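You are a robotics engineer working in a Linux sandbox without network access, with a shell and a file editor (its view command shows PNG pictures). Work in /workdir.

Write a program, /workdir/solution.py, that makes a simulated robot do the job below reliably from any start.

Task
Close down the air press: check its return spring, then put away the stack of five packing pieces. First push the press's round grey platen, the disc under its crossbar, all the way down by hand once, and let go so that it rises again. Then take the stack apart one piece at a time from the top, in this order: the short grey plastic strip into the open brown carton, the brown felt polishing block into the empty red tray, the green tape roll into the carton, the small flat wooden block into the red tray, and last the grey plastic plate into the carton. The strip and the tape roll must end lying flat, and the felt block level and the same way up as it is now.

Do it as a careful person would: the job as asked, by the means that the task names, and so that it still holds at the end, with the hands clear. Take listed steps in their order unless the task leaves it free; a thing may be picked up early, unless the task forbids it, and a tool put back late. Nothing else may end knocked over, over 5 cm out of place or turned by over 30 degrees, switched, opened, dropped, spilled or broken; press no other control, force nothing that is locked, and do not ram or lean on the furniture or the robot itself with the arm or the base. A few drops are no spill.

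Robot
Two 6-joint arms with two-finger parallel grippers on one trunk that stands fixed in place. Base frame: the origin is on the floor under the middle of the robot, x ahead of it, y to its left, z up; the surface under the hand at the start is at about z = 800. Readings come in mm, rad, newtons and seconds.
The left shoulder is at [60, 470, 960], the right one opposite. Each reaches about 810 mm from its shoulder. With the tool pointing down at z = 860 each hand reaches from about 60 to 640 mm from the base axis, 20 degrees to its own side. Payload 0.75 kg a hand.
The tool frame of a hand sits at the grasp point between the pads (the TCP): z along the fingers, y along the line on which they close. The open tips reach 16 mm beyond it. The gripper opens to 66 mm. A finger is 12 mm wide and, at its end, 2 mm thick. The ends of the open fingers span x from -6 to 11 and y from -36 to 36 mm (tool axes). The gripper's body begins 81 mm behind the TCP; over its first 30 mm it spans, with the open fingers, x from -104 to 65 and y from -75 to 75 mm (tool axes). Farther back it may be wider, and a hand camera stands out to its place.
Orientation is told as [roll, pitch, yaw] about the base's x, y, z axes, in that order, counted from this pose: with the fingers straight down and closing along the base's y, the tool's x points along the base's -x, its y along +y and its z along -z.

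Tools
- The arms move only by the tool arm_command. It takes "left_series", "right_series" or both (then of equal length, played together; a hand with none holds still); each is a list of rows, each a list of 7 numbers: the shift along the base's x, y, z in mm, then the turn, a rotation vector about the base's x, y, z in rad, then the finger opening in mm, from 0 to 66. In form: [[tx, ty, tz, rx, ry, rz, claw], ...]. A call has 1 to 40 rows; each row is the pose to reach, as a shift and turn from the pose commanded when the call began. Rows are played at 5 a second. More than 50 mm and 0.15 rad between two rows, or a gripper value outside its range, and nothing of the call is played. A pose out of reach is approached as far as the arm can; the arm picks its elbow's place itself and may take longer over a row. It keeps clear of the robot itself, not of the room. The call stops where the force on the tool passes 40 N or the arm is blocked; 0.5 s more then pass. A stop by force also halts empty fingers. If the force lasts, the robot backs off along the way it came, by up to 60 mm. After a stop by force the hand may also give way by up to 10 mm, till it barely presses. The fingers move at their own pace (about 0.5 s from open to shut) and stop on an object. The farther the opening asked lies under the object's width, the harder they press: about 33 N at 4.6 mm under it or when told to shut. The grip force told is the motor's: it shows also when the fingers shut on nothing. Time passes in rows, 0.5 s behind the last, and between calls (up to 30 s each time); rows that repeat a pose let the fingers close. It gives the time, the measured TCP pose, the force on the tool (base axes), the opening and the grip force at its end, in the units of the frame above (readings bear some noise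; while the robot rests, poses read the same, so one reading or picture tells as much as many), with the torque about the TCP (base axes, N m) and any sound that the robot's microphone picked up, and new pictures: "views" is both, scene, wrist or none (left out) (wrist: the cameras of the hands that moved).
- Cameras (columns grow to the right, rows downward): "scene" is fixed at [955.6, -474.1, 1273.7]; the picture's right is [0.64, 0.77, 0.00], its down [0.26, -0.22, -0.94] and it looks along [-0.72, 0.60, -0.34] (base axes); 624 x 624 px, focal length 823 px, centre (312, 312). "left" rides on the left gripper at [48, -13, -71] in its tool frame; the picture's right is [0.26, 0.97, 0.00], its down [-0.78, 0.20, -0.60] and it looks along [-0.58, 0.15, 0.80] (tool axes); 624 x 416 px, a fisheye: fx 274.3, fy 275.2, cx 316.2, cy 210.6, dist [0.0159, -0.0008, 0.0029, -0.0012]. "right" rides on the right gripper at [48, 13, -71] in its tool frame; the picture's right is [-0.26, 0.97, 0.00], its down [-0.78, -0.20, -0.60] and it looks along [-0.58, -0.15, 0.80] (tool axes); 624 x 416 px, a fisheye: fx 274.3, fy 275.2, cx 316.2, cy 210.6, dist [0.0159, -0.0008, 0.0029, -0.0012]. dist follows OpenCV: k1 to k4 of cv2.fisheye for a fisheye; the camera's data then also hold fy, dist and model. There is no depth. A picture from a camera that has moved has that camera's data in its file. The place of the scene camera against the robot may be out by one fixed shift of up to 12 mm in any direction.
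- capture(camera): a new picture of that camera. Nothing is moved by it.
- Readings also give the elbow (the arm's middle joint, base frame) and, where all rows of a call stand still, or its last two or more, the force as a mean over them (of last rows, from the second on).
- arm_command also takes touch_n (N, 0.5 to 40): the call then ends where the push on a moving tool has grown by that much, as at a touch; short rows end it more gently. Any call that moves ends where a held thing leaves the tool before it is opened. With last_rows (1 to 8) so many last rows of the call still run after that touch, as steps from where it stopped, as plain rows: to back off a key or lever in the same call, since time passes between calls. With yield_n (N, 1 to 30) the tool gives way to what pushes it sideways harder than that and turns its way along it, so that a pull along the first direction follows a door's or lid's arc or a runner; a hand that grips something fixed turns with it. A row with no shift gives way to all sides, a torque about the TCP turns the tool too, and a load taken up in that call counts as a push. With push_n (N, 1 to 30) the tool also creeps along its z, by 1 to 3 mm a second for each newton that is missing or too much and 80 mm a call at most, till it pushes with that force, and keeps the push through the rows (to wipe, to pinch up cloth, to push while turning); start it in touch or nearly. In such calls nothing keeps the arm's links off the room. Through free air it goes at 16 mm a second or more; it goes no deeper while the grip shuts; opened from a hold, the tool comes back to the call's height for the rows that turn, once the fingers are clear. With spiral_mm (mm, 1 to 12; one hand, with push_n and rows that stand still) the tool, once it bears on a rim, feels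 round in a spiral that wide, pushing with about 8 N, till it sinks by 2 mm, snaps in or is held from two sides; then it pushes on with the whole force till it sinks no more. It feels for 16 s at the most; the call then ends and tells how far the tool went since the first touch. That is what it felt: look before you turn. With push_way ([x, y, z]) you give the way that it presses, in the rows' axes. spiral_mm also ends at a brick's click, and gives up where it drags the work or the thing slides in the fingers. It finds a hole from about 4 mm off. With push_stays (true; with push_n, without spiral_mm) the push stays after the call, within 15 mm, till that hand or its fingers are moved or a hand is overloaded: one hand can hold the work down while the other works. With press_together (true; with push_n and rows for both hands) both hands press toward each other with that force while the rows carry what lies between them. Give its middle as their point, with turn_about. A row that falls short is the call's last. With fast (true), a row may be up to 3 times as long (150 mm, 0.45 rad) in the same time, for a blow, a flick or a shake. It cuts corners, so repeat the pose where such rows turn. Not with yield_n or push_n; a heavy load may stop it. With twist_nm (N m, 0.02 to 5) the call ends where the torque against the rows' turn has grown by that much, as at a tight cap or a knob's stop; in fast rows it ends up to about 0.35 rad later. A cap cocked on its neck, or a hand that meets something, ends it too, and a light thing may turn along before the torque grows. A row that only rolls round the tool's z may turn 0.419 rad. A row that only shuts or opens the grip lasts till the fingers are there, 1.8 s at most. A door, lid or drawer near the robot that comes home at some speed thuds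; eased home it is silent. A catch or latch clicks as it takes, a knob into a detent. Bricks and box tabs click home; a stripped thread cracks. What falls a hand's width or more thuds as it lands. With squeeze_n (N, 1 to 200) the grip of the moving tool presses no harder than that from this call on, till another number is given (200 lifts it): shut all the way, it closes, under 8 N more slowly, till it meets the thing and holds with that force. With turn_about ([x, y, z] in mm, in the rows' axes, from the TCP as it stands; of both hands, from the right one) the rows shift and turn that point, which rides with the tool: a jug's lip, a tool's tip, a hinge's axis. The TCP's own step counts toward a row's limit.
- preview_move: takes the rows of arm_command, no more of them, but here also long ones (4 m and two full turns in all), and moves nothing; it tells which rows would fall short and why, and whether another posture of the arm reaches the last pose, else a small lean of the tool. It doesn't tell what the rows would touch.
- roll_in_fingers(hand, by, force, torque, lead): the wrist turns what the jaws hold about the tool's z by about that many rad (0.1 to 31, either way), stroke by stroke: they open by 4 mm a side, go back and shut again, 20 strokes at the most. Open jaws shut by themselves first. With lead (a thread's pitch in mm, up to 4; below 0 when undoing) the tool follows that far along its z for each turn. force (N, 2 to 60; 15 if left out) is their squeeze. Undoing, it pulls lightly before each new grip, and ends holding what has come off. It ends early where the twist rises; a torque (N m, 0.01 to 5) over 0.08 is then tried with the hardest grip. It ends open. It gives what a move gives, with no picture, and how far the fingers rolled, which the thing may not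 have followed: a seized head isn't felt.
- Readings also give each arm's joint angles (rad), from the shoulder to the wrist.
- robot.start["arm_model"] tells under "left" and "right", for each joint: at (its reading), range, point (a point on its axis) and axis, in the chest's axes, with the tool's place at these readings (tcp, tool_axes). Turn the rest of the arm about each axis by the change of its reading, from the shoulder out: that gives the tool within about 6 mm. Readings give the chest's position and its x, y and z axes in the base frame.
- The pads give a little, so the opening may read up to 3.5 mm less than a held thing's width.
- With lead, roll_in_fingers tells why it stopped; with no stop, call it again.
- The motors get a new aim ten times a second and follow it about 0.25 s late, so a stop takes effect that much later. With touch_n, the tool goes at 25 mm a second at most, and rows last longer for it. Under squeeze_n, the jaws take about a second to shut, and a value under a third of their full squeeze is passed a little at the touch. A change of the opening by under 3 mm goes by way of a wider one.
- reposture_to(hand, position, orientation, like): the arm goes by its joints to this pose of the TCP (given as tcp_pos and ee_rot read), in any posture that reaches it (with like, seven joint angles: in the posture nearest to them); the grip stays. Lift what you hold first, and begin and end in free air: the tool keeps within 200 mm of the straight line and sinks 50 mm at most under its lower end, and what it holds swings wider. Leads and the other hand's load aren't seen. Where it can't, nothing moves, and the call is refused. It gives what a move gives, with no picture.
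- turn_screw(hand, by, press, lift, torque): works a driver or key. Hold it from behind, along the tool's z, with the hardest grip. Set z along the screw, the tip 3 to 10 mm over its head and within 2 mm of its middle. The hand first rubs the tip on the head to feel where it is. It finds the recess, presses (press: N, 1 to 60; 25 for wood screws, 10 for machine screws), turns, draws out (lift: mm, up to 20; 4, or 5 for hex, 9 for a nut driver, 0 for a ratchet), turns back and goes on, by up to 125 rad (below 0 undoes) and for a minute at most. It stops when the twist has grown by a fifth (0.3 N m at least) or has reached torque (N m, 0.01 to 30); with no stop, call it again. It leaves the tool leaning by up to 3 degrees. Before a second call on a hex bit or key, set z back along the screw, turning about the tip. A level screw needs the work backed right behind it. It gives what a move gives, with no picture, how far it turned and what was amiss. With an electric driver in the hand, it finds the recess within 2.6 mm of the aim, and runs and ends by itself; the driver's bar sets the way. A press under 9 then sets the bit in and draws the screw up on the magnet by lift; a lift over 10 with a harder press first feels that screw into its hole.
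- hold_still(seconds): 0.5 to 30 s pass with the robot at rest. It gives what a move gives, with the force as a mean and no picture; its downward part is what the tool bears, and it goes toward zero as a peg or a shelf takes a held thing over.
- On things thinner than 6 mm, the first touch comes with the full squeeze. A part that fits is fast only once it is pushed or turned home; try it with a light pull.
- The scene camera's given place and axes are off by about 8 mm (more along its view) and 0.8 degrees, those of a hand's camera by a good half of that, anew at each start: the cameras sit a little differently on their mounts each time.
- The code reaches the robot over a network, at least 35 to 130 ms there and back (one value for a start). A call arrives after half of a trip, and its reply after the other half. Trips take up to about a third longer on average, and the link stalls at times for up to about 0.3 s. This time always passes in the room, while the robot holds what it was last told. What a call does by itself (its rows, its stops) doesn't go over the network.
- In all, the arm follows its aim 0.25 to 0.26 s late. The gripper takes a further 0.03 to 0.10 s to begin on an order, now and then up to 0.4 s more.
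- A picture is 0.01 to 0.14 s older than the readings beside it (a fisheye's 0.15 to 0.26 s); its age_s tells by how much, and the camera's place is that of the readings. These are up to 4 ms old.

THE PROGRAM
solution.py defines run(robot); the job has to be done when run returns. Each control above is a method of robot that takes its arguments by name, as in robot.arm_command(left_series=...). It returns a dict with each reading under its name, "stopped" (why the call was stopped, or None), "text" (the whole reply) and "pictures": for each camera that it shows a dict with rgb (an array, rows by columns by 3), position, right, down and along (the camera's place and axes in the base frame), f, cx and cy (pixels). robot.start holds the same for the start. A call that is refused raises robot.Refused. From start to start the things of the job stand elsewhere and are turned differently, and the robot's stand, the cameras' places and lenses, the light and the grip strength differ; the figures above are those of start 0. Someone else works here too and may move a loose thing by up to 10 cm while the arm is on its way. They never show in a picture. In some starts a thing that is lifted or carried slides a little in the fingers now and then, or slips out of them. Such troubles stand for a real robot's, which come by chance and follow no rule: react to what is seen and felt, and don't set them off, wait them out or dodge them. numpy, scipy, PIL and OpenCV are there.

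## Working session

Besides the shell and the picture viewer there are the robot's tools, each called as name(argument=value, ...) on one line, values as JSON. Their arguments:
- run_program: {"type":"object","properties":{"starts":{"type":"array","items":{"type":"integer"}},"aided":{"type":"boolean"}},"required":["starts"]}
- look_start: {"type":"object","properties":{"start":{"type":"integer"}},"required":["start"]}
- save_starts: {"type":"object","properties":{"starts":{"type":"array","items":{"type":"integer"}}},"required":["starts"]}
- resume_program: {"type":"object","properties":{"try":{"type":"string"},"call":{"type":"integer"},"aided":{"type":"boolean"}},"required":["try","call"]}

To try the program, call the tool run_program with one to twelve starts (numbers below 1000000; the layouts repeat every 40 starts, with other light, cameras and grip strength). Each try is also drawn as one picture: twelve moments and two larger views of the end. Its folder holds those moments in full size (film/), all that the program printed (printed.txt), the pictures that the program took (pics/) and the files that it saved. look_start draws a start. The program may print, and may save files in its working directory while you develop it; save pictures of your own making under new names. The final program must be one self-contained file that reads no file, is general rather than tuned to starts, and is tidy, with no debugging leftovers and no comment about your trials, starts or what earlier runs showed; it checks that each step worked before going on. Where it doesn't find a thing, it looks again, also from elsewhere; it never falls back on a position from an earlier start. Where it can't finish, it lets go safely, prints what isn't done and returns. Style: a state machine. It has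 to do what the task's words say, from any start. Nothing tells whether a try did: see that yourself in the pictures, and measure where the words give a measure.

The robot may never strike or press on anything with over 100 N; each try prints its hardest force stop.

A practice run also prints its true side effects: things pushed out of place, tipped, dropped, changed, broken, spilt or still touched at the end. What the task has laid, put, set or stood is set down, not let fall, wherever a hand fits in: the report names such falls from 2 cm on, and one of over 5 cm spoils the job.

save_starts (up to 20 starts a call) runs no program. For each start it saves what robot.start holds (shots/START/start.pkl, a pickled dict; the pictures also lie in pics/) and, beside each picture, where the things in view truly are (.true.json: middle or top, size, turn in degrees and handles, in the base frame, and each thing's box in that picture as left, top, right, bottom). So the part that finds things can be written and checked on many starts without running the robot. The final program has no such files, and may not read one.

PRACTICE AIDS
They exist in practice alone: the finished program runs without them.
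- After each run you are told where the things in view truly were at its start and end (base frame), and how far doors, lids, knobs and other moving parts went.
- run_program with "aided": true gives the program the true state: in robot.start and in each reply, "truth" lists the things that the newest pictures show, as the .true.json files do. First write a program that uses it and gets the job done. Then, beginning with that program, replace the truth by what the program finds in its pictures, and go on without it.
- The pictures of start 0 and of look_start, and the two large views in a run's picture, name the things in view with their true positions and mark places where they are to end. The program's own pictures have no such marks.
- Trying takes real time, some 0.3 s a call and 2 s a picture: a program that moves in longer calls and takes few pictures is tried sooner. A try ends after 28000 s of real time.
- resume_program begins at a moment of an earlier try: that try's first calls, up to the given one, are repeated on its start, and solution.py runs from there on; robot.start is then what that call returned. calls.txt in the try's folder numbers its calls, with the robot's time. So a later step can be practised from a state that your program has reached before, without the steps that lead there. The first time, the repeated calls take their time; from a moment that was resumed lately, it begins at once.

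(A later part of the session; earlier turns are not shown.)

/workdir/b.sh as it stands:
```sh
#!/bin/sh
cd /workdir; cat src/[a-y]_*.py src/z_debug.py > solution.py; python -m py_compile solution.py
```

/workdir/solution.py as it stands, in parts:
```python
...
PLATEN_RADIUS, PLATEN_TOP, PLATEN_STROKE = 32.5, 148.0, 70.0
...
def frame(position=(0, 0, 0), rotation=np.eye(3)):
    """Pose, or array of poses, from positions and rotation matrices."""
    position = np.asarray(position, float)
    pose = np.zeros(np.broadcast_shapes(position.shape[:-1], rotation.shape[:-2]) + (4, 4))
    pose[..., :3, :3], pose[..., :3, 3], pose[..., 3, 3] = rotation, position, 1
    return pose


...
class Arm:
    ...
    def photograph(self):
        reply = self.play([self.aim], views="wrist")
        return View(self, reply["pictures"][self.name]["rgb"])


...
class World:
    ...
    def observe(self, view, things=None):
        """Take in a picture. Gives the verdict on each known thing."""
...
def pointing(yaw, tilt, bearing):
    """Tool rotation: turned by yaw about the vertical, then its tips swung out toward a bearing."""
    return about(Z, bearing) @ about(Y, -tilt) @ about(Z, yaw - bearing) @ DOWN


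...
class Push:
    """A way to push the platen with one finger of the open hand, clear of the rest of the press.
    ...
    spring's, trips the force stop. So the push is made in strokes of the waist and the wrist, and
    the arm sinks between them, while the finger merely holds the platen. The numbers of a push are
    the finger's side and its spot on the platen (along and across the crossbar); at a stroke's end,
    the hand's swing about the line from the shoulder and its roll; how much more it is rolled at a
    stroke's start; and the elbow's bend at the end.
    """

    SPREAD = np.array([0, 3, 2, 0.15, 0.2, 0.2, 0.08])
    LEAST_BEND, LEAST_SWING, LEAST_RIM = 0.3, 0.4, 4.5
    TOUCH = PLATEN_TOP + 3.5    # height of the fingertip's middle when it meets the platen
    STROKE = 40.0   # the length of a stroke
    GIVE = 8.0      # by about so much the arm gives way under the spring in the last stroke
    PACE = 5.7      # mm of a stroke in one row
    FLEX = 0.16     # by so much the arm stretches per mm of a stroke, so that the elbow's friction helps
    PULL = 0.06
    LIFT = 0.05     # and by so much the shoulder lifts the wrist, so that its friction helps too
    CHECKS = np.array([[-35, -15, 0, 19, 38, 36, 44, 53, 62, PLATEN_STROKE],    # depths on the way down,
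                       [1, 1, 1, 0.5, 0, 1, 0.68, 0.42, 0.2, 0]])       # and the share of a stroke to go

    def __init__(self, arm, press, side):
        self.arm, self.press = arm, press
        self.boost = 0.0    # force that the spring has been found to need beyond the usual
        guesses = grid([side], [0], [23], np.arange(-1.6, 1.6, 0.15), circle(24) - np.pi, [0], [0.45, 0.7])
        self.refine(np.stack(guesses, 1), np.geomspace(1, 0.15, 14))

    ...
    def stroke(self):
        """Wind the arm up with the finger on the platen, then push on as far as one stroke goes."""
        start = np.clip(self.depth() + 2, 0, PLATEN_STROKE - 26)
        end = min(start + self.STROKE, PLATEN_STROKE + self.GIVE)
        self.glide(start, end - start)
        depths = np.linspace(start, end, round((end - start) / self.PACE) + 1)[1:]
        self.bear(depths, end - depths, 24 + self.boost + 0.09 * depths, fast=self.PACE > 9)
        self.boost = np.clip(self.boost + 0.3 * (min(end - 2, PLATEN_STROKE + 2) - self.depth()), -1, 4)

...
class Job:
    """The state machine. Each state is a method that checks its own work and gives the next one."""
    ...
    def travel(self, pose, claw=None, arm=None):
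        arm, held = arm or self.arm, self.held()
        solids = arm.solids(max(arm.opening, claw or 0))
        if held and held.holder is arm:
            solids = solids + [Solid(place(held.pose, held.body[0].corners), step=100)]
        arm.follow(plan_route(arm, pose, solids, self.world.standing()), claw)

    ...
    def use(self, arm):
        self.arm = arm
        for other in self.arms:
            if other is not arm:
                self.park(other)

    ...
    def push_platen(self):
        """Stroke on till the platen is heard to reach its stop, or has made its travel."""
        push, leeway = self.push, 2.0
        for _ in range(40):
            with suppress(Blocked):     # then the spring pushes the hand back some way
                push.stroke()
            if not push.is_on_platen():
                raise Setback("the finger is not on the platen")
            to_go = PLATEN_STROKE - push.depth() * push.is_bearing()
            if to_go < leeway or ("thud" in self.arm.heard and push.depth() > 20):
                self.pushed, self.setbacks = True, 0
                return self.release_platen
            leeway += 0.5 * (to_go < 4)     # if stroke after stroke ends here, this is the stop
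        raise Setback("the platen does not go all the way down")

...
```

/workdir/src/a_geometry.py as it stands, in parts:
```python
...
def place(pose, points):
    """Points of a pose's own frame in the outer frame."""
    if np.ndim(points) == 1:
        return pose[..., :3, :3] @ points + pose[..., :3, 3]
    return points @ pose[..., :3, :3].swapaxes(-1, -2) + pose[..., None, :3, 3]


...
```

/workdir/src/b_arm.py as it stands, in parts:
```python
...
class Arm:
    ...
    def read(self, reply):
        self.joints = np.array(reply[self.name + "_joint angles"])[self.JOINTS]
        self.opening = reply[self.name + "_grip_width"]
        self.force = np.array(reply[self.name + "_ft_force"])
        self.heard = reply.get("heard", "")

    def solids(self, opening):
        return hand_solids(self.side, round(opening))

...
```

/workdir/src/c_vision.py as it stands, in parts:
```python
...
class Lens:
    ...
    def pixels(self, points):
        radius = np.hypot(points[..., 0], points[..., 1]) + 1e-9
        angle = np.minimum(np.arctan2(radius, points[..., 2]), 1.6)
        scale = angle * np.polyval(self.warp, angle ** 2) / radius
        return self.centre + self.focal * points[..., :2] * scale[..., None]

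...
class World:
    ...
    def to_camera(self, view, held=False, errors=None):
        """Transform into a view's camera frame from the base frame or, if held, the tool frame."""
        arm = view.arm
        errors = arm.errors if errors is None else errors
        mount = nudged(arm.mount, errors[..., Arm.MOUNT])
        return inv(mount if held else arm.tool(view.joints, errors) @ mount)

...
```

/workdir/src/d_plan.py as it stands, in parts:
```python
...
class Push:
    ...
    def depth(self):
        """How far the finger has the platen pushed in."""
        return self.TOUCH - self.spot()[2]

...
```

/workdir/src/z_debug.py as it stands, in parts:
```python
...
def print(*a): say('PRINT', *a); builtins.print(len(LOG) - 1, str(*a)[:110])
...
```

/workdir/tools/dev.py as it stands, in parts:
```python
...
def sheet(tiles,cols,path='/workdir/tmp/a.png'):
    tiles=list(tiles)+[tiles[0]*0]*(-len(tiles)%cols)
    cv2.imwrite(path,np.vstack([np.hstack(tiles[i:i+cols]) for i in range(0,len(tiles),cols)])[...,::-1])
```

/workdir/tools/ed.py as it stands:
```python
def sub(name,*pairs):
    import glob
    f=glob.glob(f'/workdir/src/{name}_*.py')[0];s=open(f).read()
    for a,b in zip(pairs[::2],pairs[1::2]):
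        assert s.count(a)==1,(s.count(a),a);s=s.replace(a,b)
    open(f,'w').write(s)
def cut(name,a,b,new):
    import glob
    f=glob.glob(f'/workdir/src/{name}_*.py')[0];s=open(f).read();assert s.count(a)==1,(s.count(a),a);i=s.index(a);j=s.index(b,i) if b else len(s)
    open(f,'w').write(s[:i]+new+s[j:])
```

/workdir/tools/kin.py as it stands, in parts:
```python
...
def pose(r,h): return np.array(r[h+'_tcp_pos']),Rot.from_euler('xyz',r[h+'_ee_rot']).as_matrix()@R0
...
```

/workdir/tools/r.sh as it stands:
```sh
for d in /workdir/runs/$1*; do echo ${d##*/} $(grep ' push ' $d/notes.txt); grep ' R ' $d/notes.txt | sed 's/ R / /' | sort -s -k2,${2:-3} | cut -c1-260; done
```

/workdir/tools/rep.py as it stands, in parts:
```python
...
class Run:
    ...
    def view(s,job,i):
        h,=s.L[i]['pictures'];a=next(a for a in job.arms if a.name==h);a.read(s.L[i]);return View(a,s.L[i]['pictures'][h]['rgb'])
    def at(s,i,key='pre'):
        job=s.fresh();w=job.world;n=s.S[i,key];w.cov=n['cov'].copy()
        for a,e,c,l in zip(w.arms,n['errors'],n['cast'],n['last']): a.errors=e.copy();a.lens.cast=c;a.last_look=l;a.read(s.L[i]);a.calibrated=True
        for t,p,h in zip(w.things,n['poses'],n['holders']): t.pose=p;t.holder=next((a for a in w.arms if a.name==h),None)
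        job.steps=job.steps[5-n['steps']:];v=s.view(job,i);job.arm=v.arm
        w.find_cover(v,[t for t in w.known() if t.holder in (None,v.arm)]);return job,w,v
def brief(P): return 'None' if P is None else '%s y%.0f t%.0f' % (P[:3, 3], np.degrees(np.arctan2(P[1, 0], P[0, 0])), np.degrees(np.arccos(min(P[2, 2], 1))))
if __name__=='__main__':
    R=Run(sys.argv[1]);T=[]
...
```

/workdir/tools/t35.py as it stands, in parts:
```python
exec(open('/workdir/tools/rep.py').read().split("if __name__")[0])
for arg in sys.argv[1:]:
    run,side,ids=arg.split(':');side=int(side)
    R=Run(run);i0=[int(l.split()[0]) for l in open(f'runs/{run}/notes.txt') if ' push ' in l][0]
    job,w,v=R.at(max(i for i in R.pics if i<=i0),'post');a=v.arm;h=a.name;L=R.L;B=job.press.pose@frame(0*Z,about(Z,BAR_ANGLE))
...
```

```bash
cd /workdir; cat > tmp/e.py <<'E'
from ed import *
sub('d','''[[-35, -15, 0, 19, 38, 36, 44, 53, 62, PLATEN_STROKE],''','''[[-35, -15, 0, 19, 38, 32, 44, 53, 62, PLATEN_STROKE],''','0.3, 0.4, 4.5','0.28, 0.4, 4.5',
'''PLATEN_STROKE - 26)
''','''PLATEN_STROKE + self.GIVE - 34)
''')
E
PYTHONPATH=tools python tmp/e.py
./b.sh; sed -i 's/for _ in range(40):/for _ in range(8):/' solution.py; cat tmp/exp18.py >> solution.py; cat >> solution.py <<'E'
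r0=Push.rate
Push.rate=lambda s,n:r0(s,n)-30*np.maximum(n[:,4]-.45,0)
REPS=6;VARIANTS=[dict(GIVE=0,PACE=12),dict(GIVE=3,PACE=12),dict(GIVE=0,PACE=5.7),dict(GIVE=3,PACE=5.7)]
E
python -m py_compile solution.py
```

```text
(no output)
```

run_program(starts=[163,172,148], aided=true)

```text
start 163: the program ran to its end; ended at 536 s after 256 calls; force stops 42, the hardest at 48 N; side effects: none; picture: runs/051_start163/film.png
truly, at the start (base frame, mm): press platen middle [701.0, -93.0, 946.0], slid to -0.0 (shut 0.0, open 70.0); short grey plastic strip middle [410.0, -80.0, 882.0], turned -90.0 degrees; coaster carton middle [466.0, 76.0, 822.0], turned -171.0 degrees; felt polishing block middle [410.0, -80.0, 858.0], turned -90.0 degrees; red parts tray middle [349.0, -269.0, 816.0], turned 163.0 degrees; insulating tape middle [410.0, -80.0, 832.0], turned -90.0 degrees; wooden packing piece middle [410.0, -80.0, 819.0], turned -90.0 degrees; grey plastic plate middle [410.0, -80.0, 807.0], turned -90.0 degrees; clamp pad middle [577.0, -184.0, 830.0], slid to -0.0 (shut 0.0, open 30.0); pine blank middle [622.0, 197.0, 834.0], turned -88.0 degrees
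truly, at the end (base frame, mm): press platen middle [701.0, -93.0, 946.0], slid to -0.0 (shut 0.0, open 70.0); short grey plastic strip middle [410.0, -80.0, 882.0], turned -90.0 degrees; coaster carton middle [466.0, 76.0, 822.0], turned -171.0 degrees; felt polishing block middle [410.0, -80.0, 858.0], turned -90.0 degrees; red parts tray middle [349.0, -269.0, 816.0], turned 163.0 degrees; insulating tape middle [410.0, -80.0, 832.0], turned -90.0 degrees; wooden packing piece middle [410.0, -80.0, 819.0], turned -90.0 degrees; grey plastic plate middle [410.0, -80.0, 807.0], turned -90.0 degrees; grooved pine coaster middle [719.0, -214.0, 864.0], turned -90.0 degrees; clamp pad middle [577.0, -184.0, 830.0], slid to -0.0 (shut 0.0, open 30.0); pine blank middle [622.0, 197.0, 834.0], turned -88.0 degrees; pine blank middle [621.0, 197.0, 822.0], turned -88.0 degrees; pine blank middle [622.0, 197.0, 810.0], turned -90.0 degrees; blue glue dauber middle [740.0, 195.0, 826.0], turned -80.0 degrees; transfer pusher middle [731.0, -319.0, 873.0], slid to -0.0 (shut 0.0, open 122.0); black suction head middle [703.0, -345.0, 885.0], turned -90.0 degrees
truly, parts that move: press platen slides from 0 (shut) to 70 (open) mm: -0 at the start, -0 to 69.5 on the way, -0 at the end; clamp pad slides from 0 (shut) to 30 (open) mm: -0 at the start, -0 to -0 on the way, -0 at the end; fittings drawer slides from 0 (shut) to 340 (open) mm: 0 at the start, 0 to 0 on the way, 0 at the end; transfer pusher slides from 0 (shut) to 122 (open) mm: -0 at the start, -0 to -0 on the way, -0 at the end
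240 Not done: the strip is not laid in the carton; the felt block is not laid in the red tray; the tape roll is no

start 172: the program ran to its end; ended at 570 s after 255 calls; force stops 53, the hardest at 48 N; side effects: none; picture: runs/051_start172/film.png
truly, at the start (base frame, mm): press platen middle [701.0, -93.0, 946.0], slid to -0.0 (shut 0.0, open 70.0); short grey plastic strip middle [410.0, -80.0, 882.0], turned -90.0 degrees; coaster carton middle [431.0, 130.0, 822.0], turned 83.0 degrees; felt polishing block middle [410.0, -80.0, 858.0], turned -90.0 degrees; red parts tray middle [378.0, -245.0, 816.0], turned -113.0 degrees; insulating tape middle [410.0, -80.0, 832.0], turned -90.0 degrees; wooden packing piece middle [410.0, -80.0, 819.0], turned -90.0 degrees; grey plastic plate middle [410.0, -80.0, 807.0], turned -90.0 degrees; clamp pad middle [577.0, -184.0, 830.0], slid to -0.0 (shut 0.0, open 30.0)
truly, at the end (base frame, mm): press platen middle [701.0, -93.0, 946.0], slid to -0.0 (shut 0.0, open 70.0); short grey plastic strip middle [410.0, -80.0, 882.0], turned -90.0 degrees; coaster carton middle [431.0, 130.0, 822.0], turned 83.0 degrees; felt polishing block middle [410.0, -80.0, 858.0], turned -90.0 degrees; red parts tray middle [378.0, -245.0, 816.0], turned -113.0 degrees; insulating tape middle [410.0, -80.0, 832.0], turned -90.0 degrees; wooden packing piece middle [410.0, -80.0, 819.0], turned -90.0 degrees; grey plastic plate middle [410.0, -80.0, 807.0], turned -90.0 degrees; grooved pine coaster middle [719.0, -215.0, 864.0], turned -90.0 degrees; clamp pad middle [577.0, -184.0, 830.0], slid to -0.0 (shut 0.0, open 30.0); pine blank middle [622.0, 197.0, 834.0], turned -88.0 degrees; pine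 blank middle [621.0, 197.0, 822.0], turned -88.0 degrees; pine blank middle [622.0, 197.0, 810.0], turned -90.0 degrees; blue glue dauber middle [740.0, 195.0, 826.0], turned -80.0 degrees; transfer pusher middle [731.0, -319.0, 873.0], slid to -0.0 (shut 0.0, open 122.0); black vacuum lever middle [863.0, 215.0, 883.0], turned to -25.0 degrees (shut -25.0, open 25.0)
truly, parts that move: press platen slides from 0 (shut) to 70 (open) mm: -0 at the start, -0 to 68.3 on the way, -0 at the end; clamp pad slides from 0 (shut) to 30 (open) mm: -0 at the start, -0 to -0 on the way, -0 at the end; fittings drawer slides from 0 (shut) to 340 (open) mm: 0 at the start, 0 to 0 on the way, 0 at the end; transfer pusher slides from 0 (shut) to 122 (open) mm: -0 at the start, -0 to -0 on the way, -0 at the end; black vacuum lever turns from -25 (shut) to 25 (open) degrees: -25 at the start, -25 to -25 on the way, -25 at the end
240 Not done: the strip is not laid in the carton; the felt block is not laid in the red tray; the tape roll is no

start 148: the program ran to its end; ended at 694 s after 269 calls; force stops 38, the hardest at 45 N; side effects: none; picture: runs/051_start148/film.png
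truly, at the start (base frame, mm): press platen middle [701.0, -93.0, 946.0], slid to -0.0 (shut 0.0, open 70.0); short grey plastic strip middle [410.0, -80.0, 882.0], turned -90.0 degrees; coaster carton middle [437.0, 65.0, 822.0], turned -52.0 degrees; felt polishing block middle [410.0, -80.0, 858.0], turned -90.0 degrees; red parts tray middle [373.0, -236.0, 816.0], turned -80.0 degrees; insulating tape middle [410.0, -80.0, 832.0], turned -90.0 degrees; wooden packing piece middle [410.0, -80.0, 819.0], turned -90.0 degrees; grey plastic plate middle [410.0, -80.0, 807.0], turned -90.0 degrees; clamp pad middle [577.0, -184.0, 830.0], slid to -0.0 (shut 0.0, open 30.0); fittings drawer middle [406.0, -7.0, 675.0], slid to 0.0 (shut 0.0, open 340.0)
truly, at the end (base frame, mm): press platen middle [701.0, -93.0, 946.0], slid to -0.0 (shut 0.0, open 70.0); short grey plastic strip middle [410.0, -80.0, 882.0], turned -90.0 degrees; coaster carton middle [437.0, 65.0, 822.0], turned -52.0 degrees; felt polishing block middle [410.0, -80.0, 858.0], turned -90.0 degrees; red parts tray middle [373.0, -236.0, 816.0], turned -80.0 degrees; insulating tape middle [410.0, -80.0, 832.0], turned -90.0 degrees; wooden packing piece middle [410.0, -80.0, 819.0], turned -90.0 degrees; grey plastic plate middle [410.0, -80.0, 807.0], turned -90.0 degrees; grooved pine coaster middle [719.0, -215.0, 864.0], turned -90.0 degrees; clamp pad middle [577.0, -184.0, 830.0], slid to -0.0 (shut 0.0, open 30.0); pine blank middle [622.0, 197.0, 834.0], turned -88.0 degrees; pine blank middle [621.0, 197.0, 822.0], turned -88.0 degrees; pine blank middle [622.0, 197.0, 810.0], turned -90.0 degrees; blue glue dauber middle [740.0, 195.0, 826.0], turned -80.0 degrees; transfer pusher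 middle [731.0, -319.0, 873.0], slid to -0.0 (shut 0.0, open 122.0); black suction head middle [703.0, -345.0, 885.0], turned -90.0 degrees
truly, parts that move: press platen slides from 0 (shut) to 70 (open) mm: -0 at the start, -0 to 67.7 on the way, -0 at the end; clamp pad slides from 0 (shut) to 30 (open) mm: -0 at the start, -0 to -0 on the way, -0 at the end; fittings drawer slides from 0 (shut) to 340 (open) mm: 0 at the start, 0 to 0 on the way, 0 at the end; transfer pusher slides from 0 (shut) to 122 (open) mm: -0 at the start, -0 to -0 on the way, -0 at the end
246 Not done: the strip is not laid in the carton; the felt block is not laid in the red tray; the tape roll is no
```

```bash
cd /workdir; sh tools/r.sh 051 | cut -c1-220
```

```text
051_start148 28 push right -8.2 [ -1. -0.4 27.6 -25.2 25.2 24.3 28.4]
33 0 12 41@30 F-11,25|65@33 F-7,28 [65.6] W0 FAIL
70 0 12 37@30 F-12,26|64@33 F-7,30 [66.1] W0 FAIL
108 0 12 37@31 F-5,25|X4/4@32 [55.5] W0 FAIL
147 0 12 37@30 F-5,27|X4/4@40 [31.7] W0 FAIL
188 0 12 34@29 F-2,26|X3/5@28|X5/5@31|X4/4@34 [54.0] W0 FAIL
226 0 12 33@30 F-5,26|X5/5@28|X4/4@33 [54.1] W0 FAIL
50 0 5.7 42@29 F5,24|66@34 F-3,28 [66.4] W0 FAIL
91 0 5.7 40@30 F-10,22|X8/8@32|X8/8@42 [28.5] W0 FAIL
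128 0 5.7 43@31 F19,25|70@37 F9,32 [53.2] W0 FAIL
166 0 5.7 42@31 F0,24|X4/7g@31|X7/7@40 [46.1] W0 FAIL
208 0 5.7 38@30 F-18,25|X7/7T@31 [55.2] W0 
242 0 5.7 40@30 F0,25|67@34 F12,28T [67.6] W0 FAIL
42 3 12 36@30 F-4,25|X4/4T@42 [30.4] W0 FAIL
81 3 12 35@30 F-21,25|X4/5@30|X4/4T@41 [36.7] W0 FAIL
120 3 12 39@30 F-5,22|X4/5@31|X4/4@31|X4/4@42 [26.0] W0 FAIL
157 3 12 36@31 F-23,25|X4/5@30|X4/4T@33 [56.1] W0 FAIL
198 3 12 36@30 F-6,27|X5/5@29|X4/4@33 [55.9] W0 FAIL
234 3 12 38@30 F-1,25|X4/4T@41 [8.7] W0 FAIL
63 3 5.7 39@29 F-5,26|X6/8@30|X7/7T@31 [54.9] W0 
99 3 5.7 41@30 F-3,24|67@34 F15,29T [67.7] W0 FAIL
139 3 5.7 40@30 F-11,23|X4/8@31|X7/7@34 [53.9] W0 FAIL
174 3 5.7 39@30 F-6,24|67@33 F5,27T [67.6] W0 FAIL
216 3 5.7 40@29 F18,24|X3/7g@31|X4/7@30|X8/8@33 [53.4] W0 FAIL
051_start163 28 push right -1.5 [ -1. 1.3 28. -27.2 17.3 31. 29.7]
39 0 12 28@30 F-28,29|X5/5@30|X5/5@31|68@32 F-12,30T [69.2] W0 
90 0 12 28@29 F-26,28|X5/5@29|X5/5T@29 [57.5] W0 
135 0 12 26@29 F-27,28|X5/5@30|X5/5@29|70@29 F15,27T [69.0] W0 
190 0 12 27@29 F-23,27|X5/5T@29 [58.7] W0 
66 0 5.7 41@29 F-21,23|66@30 F-21,24T [67.3] W0 
113 0 5.7 39@28 F-11,25|X4/7g@29|X4/7@29|61@30 F-16,28|X3/7@26|68@31 F15,28T [68.6] W0 
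167 0 5.7 36@28 F-18,25|X4/7g@30|X3/7@30|51@30 F-25,29|X2/7g@28|X4/8@30|X6/8@30|69@31 F-18,28T [69.5] W0 
220 0 5.7 30@28 F-21,27|X4/9@30|X8/8@28|68@31 F-15,29T [69.2] W0 
56 3 12 31@29 F-23,26|X5/5@29|X4/4@30|X4/4@30|66@31 F-7,31|X3/7g@30|X4/5@29|X5/5@28 [49.9] W0 FAIL
97 3 12 32@29 F-25,24|X5/5T@30 [57.5] W0 
145 3 12 29@29 F-1,23|X3/5@27|68@31 F-19,32T [67.7] W1 
204 3 12 30@29 F-14,26|X5/5@29|X5/5@28|X4/4@29|X4/4T@30 [58.6] W0 
77 3 5.7 38@28 F-16,25|X3/7g@28|X7/8@29|68@30 F-7,27T [68.9] W0 
124 3 5.7 34@29 F13,22|X3/7@30|X6/7@30|67@29 F-6,29T [67.3] W0 
183 3 5.7 36@28 F-19,26|X6/7@29|X7/7@30|68@31 F-14,27T [69.2] W0 
237 3 5.7 39@30 F16,23|X4/7g@29|X4/8@29|56@31 F-20,29|X4/8@26|X6/8@28|X8/8@30|X5/8@29 [39.3] W0 FAIL
051_start172 28 push right -2.4 [ -1. 3.2 27.8 -26.4 15.9 32.5 28.3]
47 0 12 33@28 F-18,28|X5/5@29|X4/4@29|65@31 F-14,30|X5/5@28|X4/4@31|X4/5@28|X3/5@27 [28.8] W0 FAIL
108 0 12 29@28 F-23,26|X5/5@29|X5/5@29|X4/5@28|X5/5@30|X5/5@31|X5/5@31|X4/5@27 [36.7] W0 FAIL
169 0 12 39@29 F-21,24|X3/7g@30|X4/4@29|60@30 F25,31|69@51 F7,8 [-0.0] W0 FAIL
218 0 12 33@28 F-20,26|X3/8g@29|65@32 F-10,29|X3/7g@33 [56.8] W0 FAIL
77 0 5.7 44@30 F16,25|X3/7g@32|X3/7@29|X3/8@29|X8/8@29|X7/7@32|X3/7@26|X7/7@31 [52.6] W0 FAIL
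138 0 5.7 40@30 F-0,25|X3/7g@30|63@32 F-16,28|X7/8@39 [13.0] W0 FAIL
187 0 5.7 41@30 F-6,26|63@30 F2,29|X8/8@59 [-0.0] W0 FAIL
240 0 5.7 37@28 F8,25|68@31 F-8,27T [68.3] W1 
58 3 12 38@29 F-15,25|X3/7g@31|64@31 F-16,28|X3/7g@33 [56.4] W0 FAIL
127 3 12 35@28 F-15,25|X4/4@30|X4/4@30|X4/5@27|X4/4@29|X4/7g@29|61@31 F-14,31|X6/6@33 [49.1] W0 FAIL
180 3 12 37@29 F-24,24|66@30 F-7,30T [67.2] W0 
231 3 12 36@29 F-18,25|X5/5@30|X4/6g@30|X4/4T@31 [57.6] W0 
89 3 5.7 40@29 F5,25|X6/7@30|67@31 F-6,28T [67.8] W0 
156 3 5.7 37@30 F3,25|X1/7g@30|65@31 F-8,30|X2/7g@31|X3/7@28|X4/8@27|X6/8@30|X6/7@30 [53.1] W0 FAIL
206 3 5.7 39@28 F-13,24|X2/7g@28|X4/8@29|X8/8@31|X3/7@28|X3/8@27|44@30 F-13,29|X4/8@29 [40.1] W0 FAIL
```

```bash
cd /workdir; cat > tools/t36.py <<'E'
exec(open('/workdir/tools/rep.py').read().split("if __name__")[0])
T=[];z=float(sys.argv[1]);x0,x1,y0,y1=eval(sys.argv[2]);k=420/(x1-x0)
for arg in sys.argv[3:]:
  run,sel=arg.split(':')
  R=Run(run);i0=[int(l.split()[0]) for l in open(f'runs/{run}/notes.txt') if ' survey ' in l][0]
  job,w,v0=R.at(min(i for i in R.pics if i>i0),'pre')
  for n in map(int,sel.split(',')):
    v=R.view(job,R.pics[n]);M=w.to_camera(v)@job.press.pose
    xs,ys=np.meshgrid(np.arange(x0,x1,1/k),np.arange(y1,y0,-1/k));P=np.stack([xs,ys,xs*0+z],-1)
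    u=v.lens.pixels(place(M,P.reshape(-1,3))).reshape(xs.shape+(2,)).astype('f4')
    im=cv2.remap((255*(v.rgb/255.)**.7).astype('u1'),u,None,cv2.INTER_CUBIC)
    for t in range(-500,300,50):
        cv2.line(im,(int((t-x0)*k),0),(int((t-x0)*k),2000),(0,160,0));cv2.putText(im,str(t),(int((t-x0)*k)+2,12),0,.4,(0,255,255))
        cv2.line(im,(0,int((y1-t)*k)),(2000,int((y1-t)*k)),(0,160,0));cv2.putText(im,str(t),(0,int((y1-t)*k)-2),0,.4,(0,255,255))
    cv2.putText(im,'%d %s'%(n,inv(M)[:3,3].round()),(40,30),0,.5,(255,255,0));T.append(im)
sheet(T,3)
E
python tools/t36.py 175 "(-320,-40,-420,-140)" 051_start163:0,1,3,4 050_start139:1,3 046_start89:1,2,3
```

```text
(no output)
```

View /workdir/tmp/a.png

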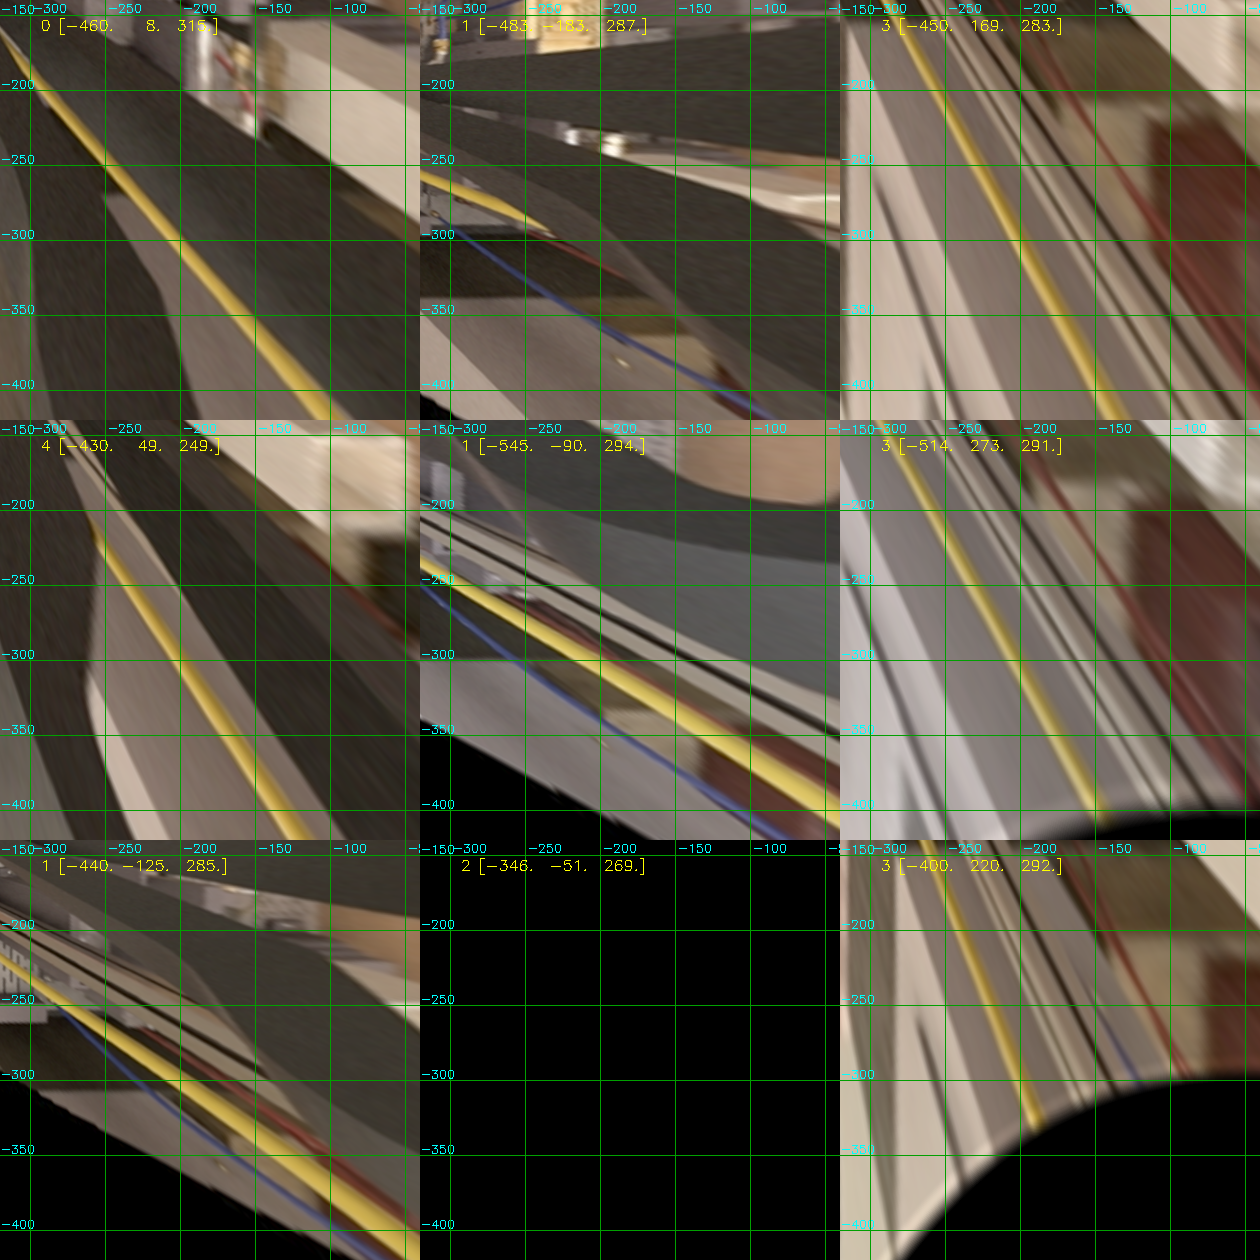

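```bash
cd /workdir; cat > tmp/exp19.py <<'E'

def approach_platen(job):
    a=job.arms[0];job.use(a)
    for x,y,z,yaw,tilt,b in [(-170,-60,230,-.7,0,0),(-120,-150,230,0,0,0),(-110,-150,210,-.6,0,0),(-70,-130,230,-1.2,.2,.3),(-60,-170,215,.0,.1,.3),(-50,-190,220,.7,.2,.4),(-30,-190,220,1.4,.3,.5),(0,-170,220,2.0,.5,.6),(-20,-110,230,-1.7,.4,.5),(-130,-120,240,.4,0,0)]:
        job.travel(job.press.pose@frame((x,y,z),pointing(yaw,tilt,b)),66)
        job.world.observe(a.photograph())
        if yaw in (0.7,2.0): job.robot.capture(camera='scene')
    job.pushed=True
Job.approach_platen=approach_platen
E
./b.sh; cat tmp/exp19.py >> solution.py
```

```text
(no output)
```

run_program(starts=[81], aided=true)

```text
start 81: the program ran to its end; ended at 155 s after 47 calls; force stops 0; side effects: none; picture: runs/052_start81/film.png
truly, at the start (base frame, mm): press platen middle [651.0, -93.0, 946.0], slid to -0.0 (shut 0.0, open 70.0); short grey plastic strip middle [360.0, -80.0, 882.0], turned -90.0 degrees; coaster carton middle [348.0, 107.0, 822.0], turned -8.0 degrees; felt polishing block middle [360.0, -80.0, 858.0], turned -90.0 degrees; red parts tray middle [295.0, -250.0, 816.0], turned -178.0 degrees; insulating tape middle [360.0, -80.0, 832.0], turned -90.0 degrees; wooden packing piece middle [360.0, -80.0, 819.0], turned -90.0 degrees; grey plastic plate middle [360.0, -80.0, 807.0], turned -90.0 degrees; clamp pad middle [527.0, -184.0, 830.0], slid to -0.0 (shut 0.0, open 30.0); pine blank middle [572.0, 197.0, 834.0], turned -88.0 degrees; pine blank middle [571.0, 197.0, 822.0], turned -88.0 degrees; grooved pine coaster middle [669.0, -215.0, 864.0], turned -90.0 degrees; black suction head middle [653.0, -345.0, 885.0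], turned -90.0 degrees; blue parts box middle [570.0, 255.0, 822.0], turned -90.0 degrees; pine blank middle [569.0, 312.0, 834.0], turned -89.0 degrees
truly, at the end (base frame, mm): press platen middle [651.0, -93.0, 946.0], slid to -0.0 (shut 0.0, open 70.0); short grey plastic strip middle [360.0, -80.0, 882.0], turned -90.0 degrees; coaster carton middle [348.0, 107.0, 822.0], turned -8.0 degrees; felt polishing block middle [360.0, -80.0, 858.0], turned -90.0 degrees; red parts tray middle [295.0, -250.0, 816.0], turned -178.0 degrees; insulating tape middle [360.0, -80.0, 832.0], turned -90.0 degrees; wooden packing piece middle [360.0, -80.0, 819.0], turned -90.0 degrees; grey plastic plate middle [360.0, -80.0, 807.0], turned -90.0 degrees; clamp pad middle [527.0, -184.0, 830.0], slid to -0.0 (shut 0.0, open 30.0); black suction head middle [653.0, -345.0, 885.0], turned -90.0 degrees; grooved pine coaster middle [669.0, -215.0, 864.0], turned -90.0 degrees; transfer pusher middle [681.0, -319.0, 873.0], slid to -0.0 (shut 0.0, open 122.0); cork scrap middle [607.0, -438.0, 879.0], turned -90.0 degrees; cork scrap middle [627.0, -439.0, 879.0], turned -90.0 degrees; clear acrylic offcut middle [444.0, -454.0, 755.0], turned -108.0 degrees; long grey plastic bar middle [520.0, -531.0, 809.0], turned -90.0 degrees
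truly, parts that move: press platen slides from 0 (shut) to 70 (open) mm: -0 at the start, -0 to -0 on the way, -0 at the end; clamp pad slides from 0 (shut) to 30 (open) mm: -0 at the start, -0 to -0 on the way, -0 at the end; fittings drawer slides from 0 (shut) to 340 (open) mm: 0 at the start, 0 to 0 on the way, 0 at the end; mill door turns from 0 (shut) to 110 (open) degrees: 0 at the start, 0 to 0 on the way, 0 at the end; transfer pusher slides from 0 (shut) to 122 (open) mm: -0 at the start, -0 to -0 on the way, -0 at the end
47 Not done: the strip is not laid in the carton; the felt block is not laid in the red tray; the tape roll is no
```

```bash
cd /workdir; cat > tools/t37.py <<'E'
exec(open('/workdir/tools/rep.py').read().split("if __name__")[0])
R=Run('052_start81');ids=[i for i in R.pics if 'right' in R.L[i]['pictures']][5:]
V=[]
for i in ids:
    job,w,v=R.at(i,'post');V.append((v,w.to_camera(v)@job.press.pose))
if sys.argv[1]=='raw':
    print(ids,job.press.pose[:3,3]);sheet([np.ascontiguousarray((255*(v.rgb[::-1,::-1]/255.)**.7).astype('u1')) for v,M in V[:9]],3)
E
python tools/t37.py raw; grep look runs/052_start81/notes.txt
```

```text
[26, 28, 30, 32, 34, 36, 39, 41, 45, 47] [642.6 -88.2 800. ]
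26  look re:224/260 pr:202/251
28  look pr:149/194
30  look re:85/85 pr:258/304
32  look re:154/160 pr:48/84
34  look pr:256/321
36  look pr:229/248
39  look pl:61/64 pr:508/597
41  look ca:83/83 pr:748/861
45  look re:75/75 pl:93/100 pr:286/371
47  look pr:569/717
```

View /workdir/tmp/a.png

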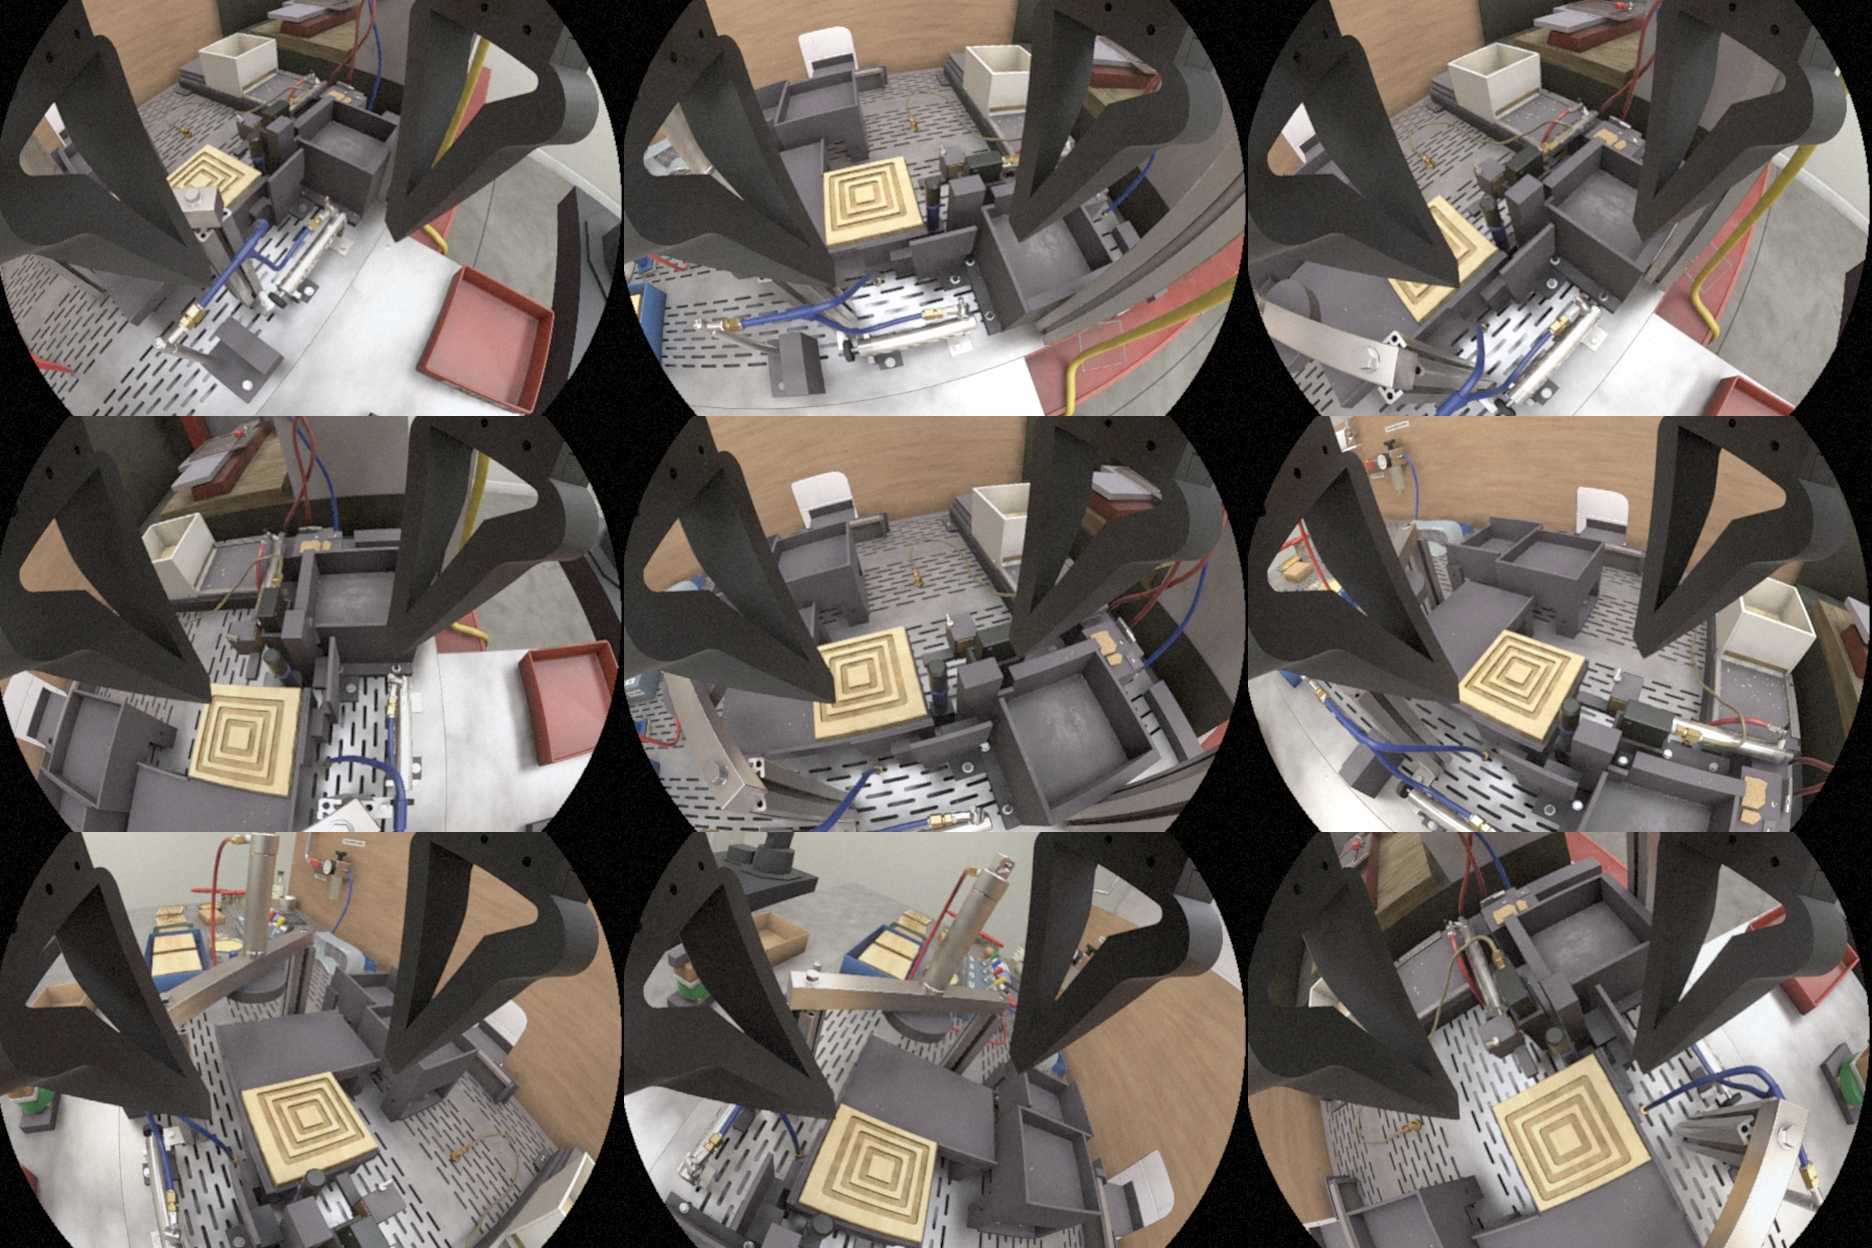

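```bash
cd /workdir; cat >> tools/t37.py <<'E'
if sys.argv[1]=='sweep':
    x0,x1,y0,y1=-160,120,-320,-40;k=1.5
    xs,ys=np.meshgrid(np.arange(x0,x1,1/k),np.arange(y1,y0,-1/k));C=[];I=[];H=np.arange(0,140,2.)
    masks=[]
    for v,M in V:
        f=v.lens.depth(v.arm.solids(66)[:5],w.to_camera(v,held=True));f=cv2.erode(np.where(v.lens.blind,0,f),np.ones((9,9)));masks.append(cv2.resize((f>1000).astype('f4'),None,fx=2,fy=2))
    for z in H:
        P=np.stack([xs,ys,xs*0+z],-1).reshape(-1,3);A=[];W=[]
        for (v,M),m in zip(V,masks):
            u=v.lens.pixels(place(M,P)).reshape(xs.shape+(2,)).astype('f4')
            A.append(cv2.remap(cv2.GaussianBlur(v.rgb.astype('f4'),(0,0),.6),u,None,cv2.INTER_LINEAR));W.append(cv2.remap(m,u,None,cv2.INTER_NEAREST))
        A=np.array(A);W=np.array(W)[...,None]+1e-6;mean=(A*W).sum(0)/W.sum(0);I.append(mean)
        C.append(cv2.GaussianBlur(((np.minimum(abs(A-mean),25)*W).sum(0)/W.sum(0)).mean(-1),(0,0),5))
    best=np.argmin(C,0);T=[]
    def deco(im,s):
        im=np.ascontiguousarray(im)
        for t in range(-500,300,50):
            cv2.line(im,(int((t-x0)*k),0),(int((t-x0)*k),2000),(0,160,0));cv2.putText(im,str(t),(int((t-x0)*k)+2,12),0,.4,(0,255,255))
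            cv2.line(im,(0,int((y1-t)*k)),(2000,int((y1-t)*k)),(0,160,0));cv2.putText(im,str(t),(0,int((y1-t)*k)-2),0,.4,(0,255,255))
        cv2.putText(im,s,(40,30),0,.6,(255,255,0));return im
    for z in (70,80,86,92,100): T.append(deco((255*(I[z//2]/200.).clip(0,1)**.7).astype('u1'),str(z)))
    hm=cv2.applyColorMap((H[best]*1.8).astype('u1'),cv2.COLORMAP_JET)[...,::-1].copy()
    for r in range(10,420,24):
        for c in range(10,420,30): cv2.putText(hm,str(int(H[best[r,c]])),(c-9,r+4),0,.35,(0,0,0))
    sheet(T+[hm],3)
E
python tools/t37.py sweep
```

```text
(no output)
```

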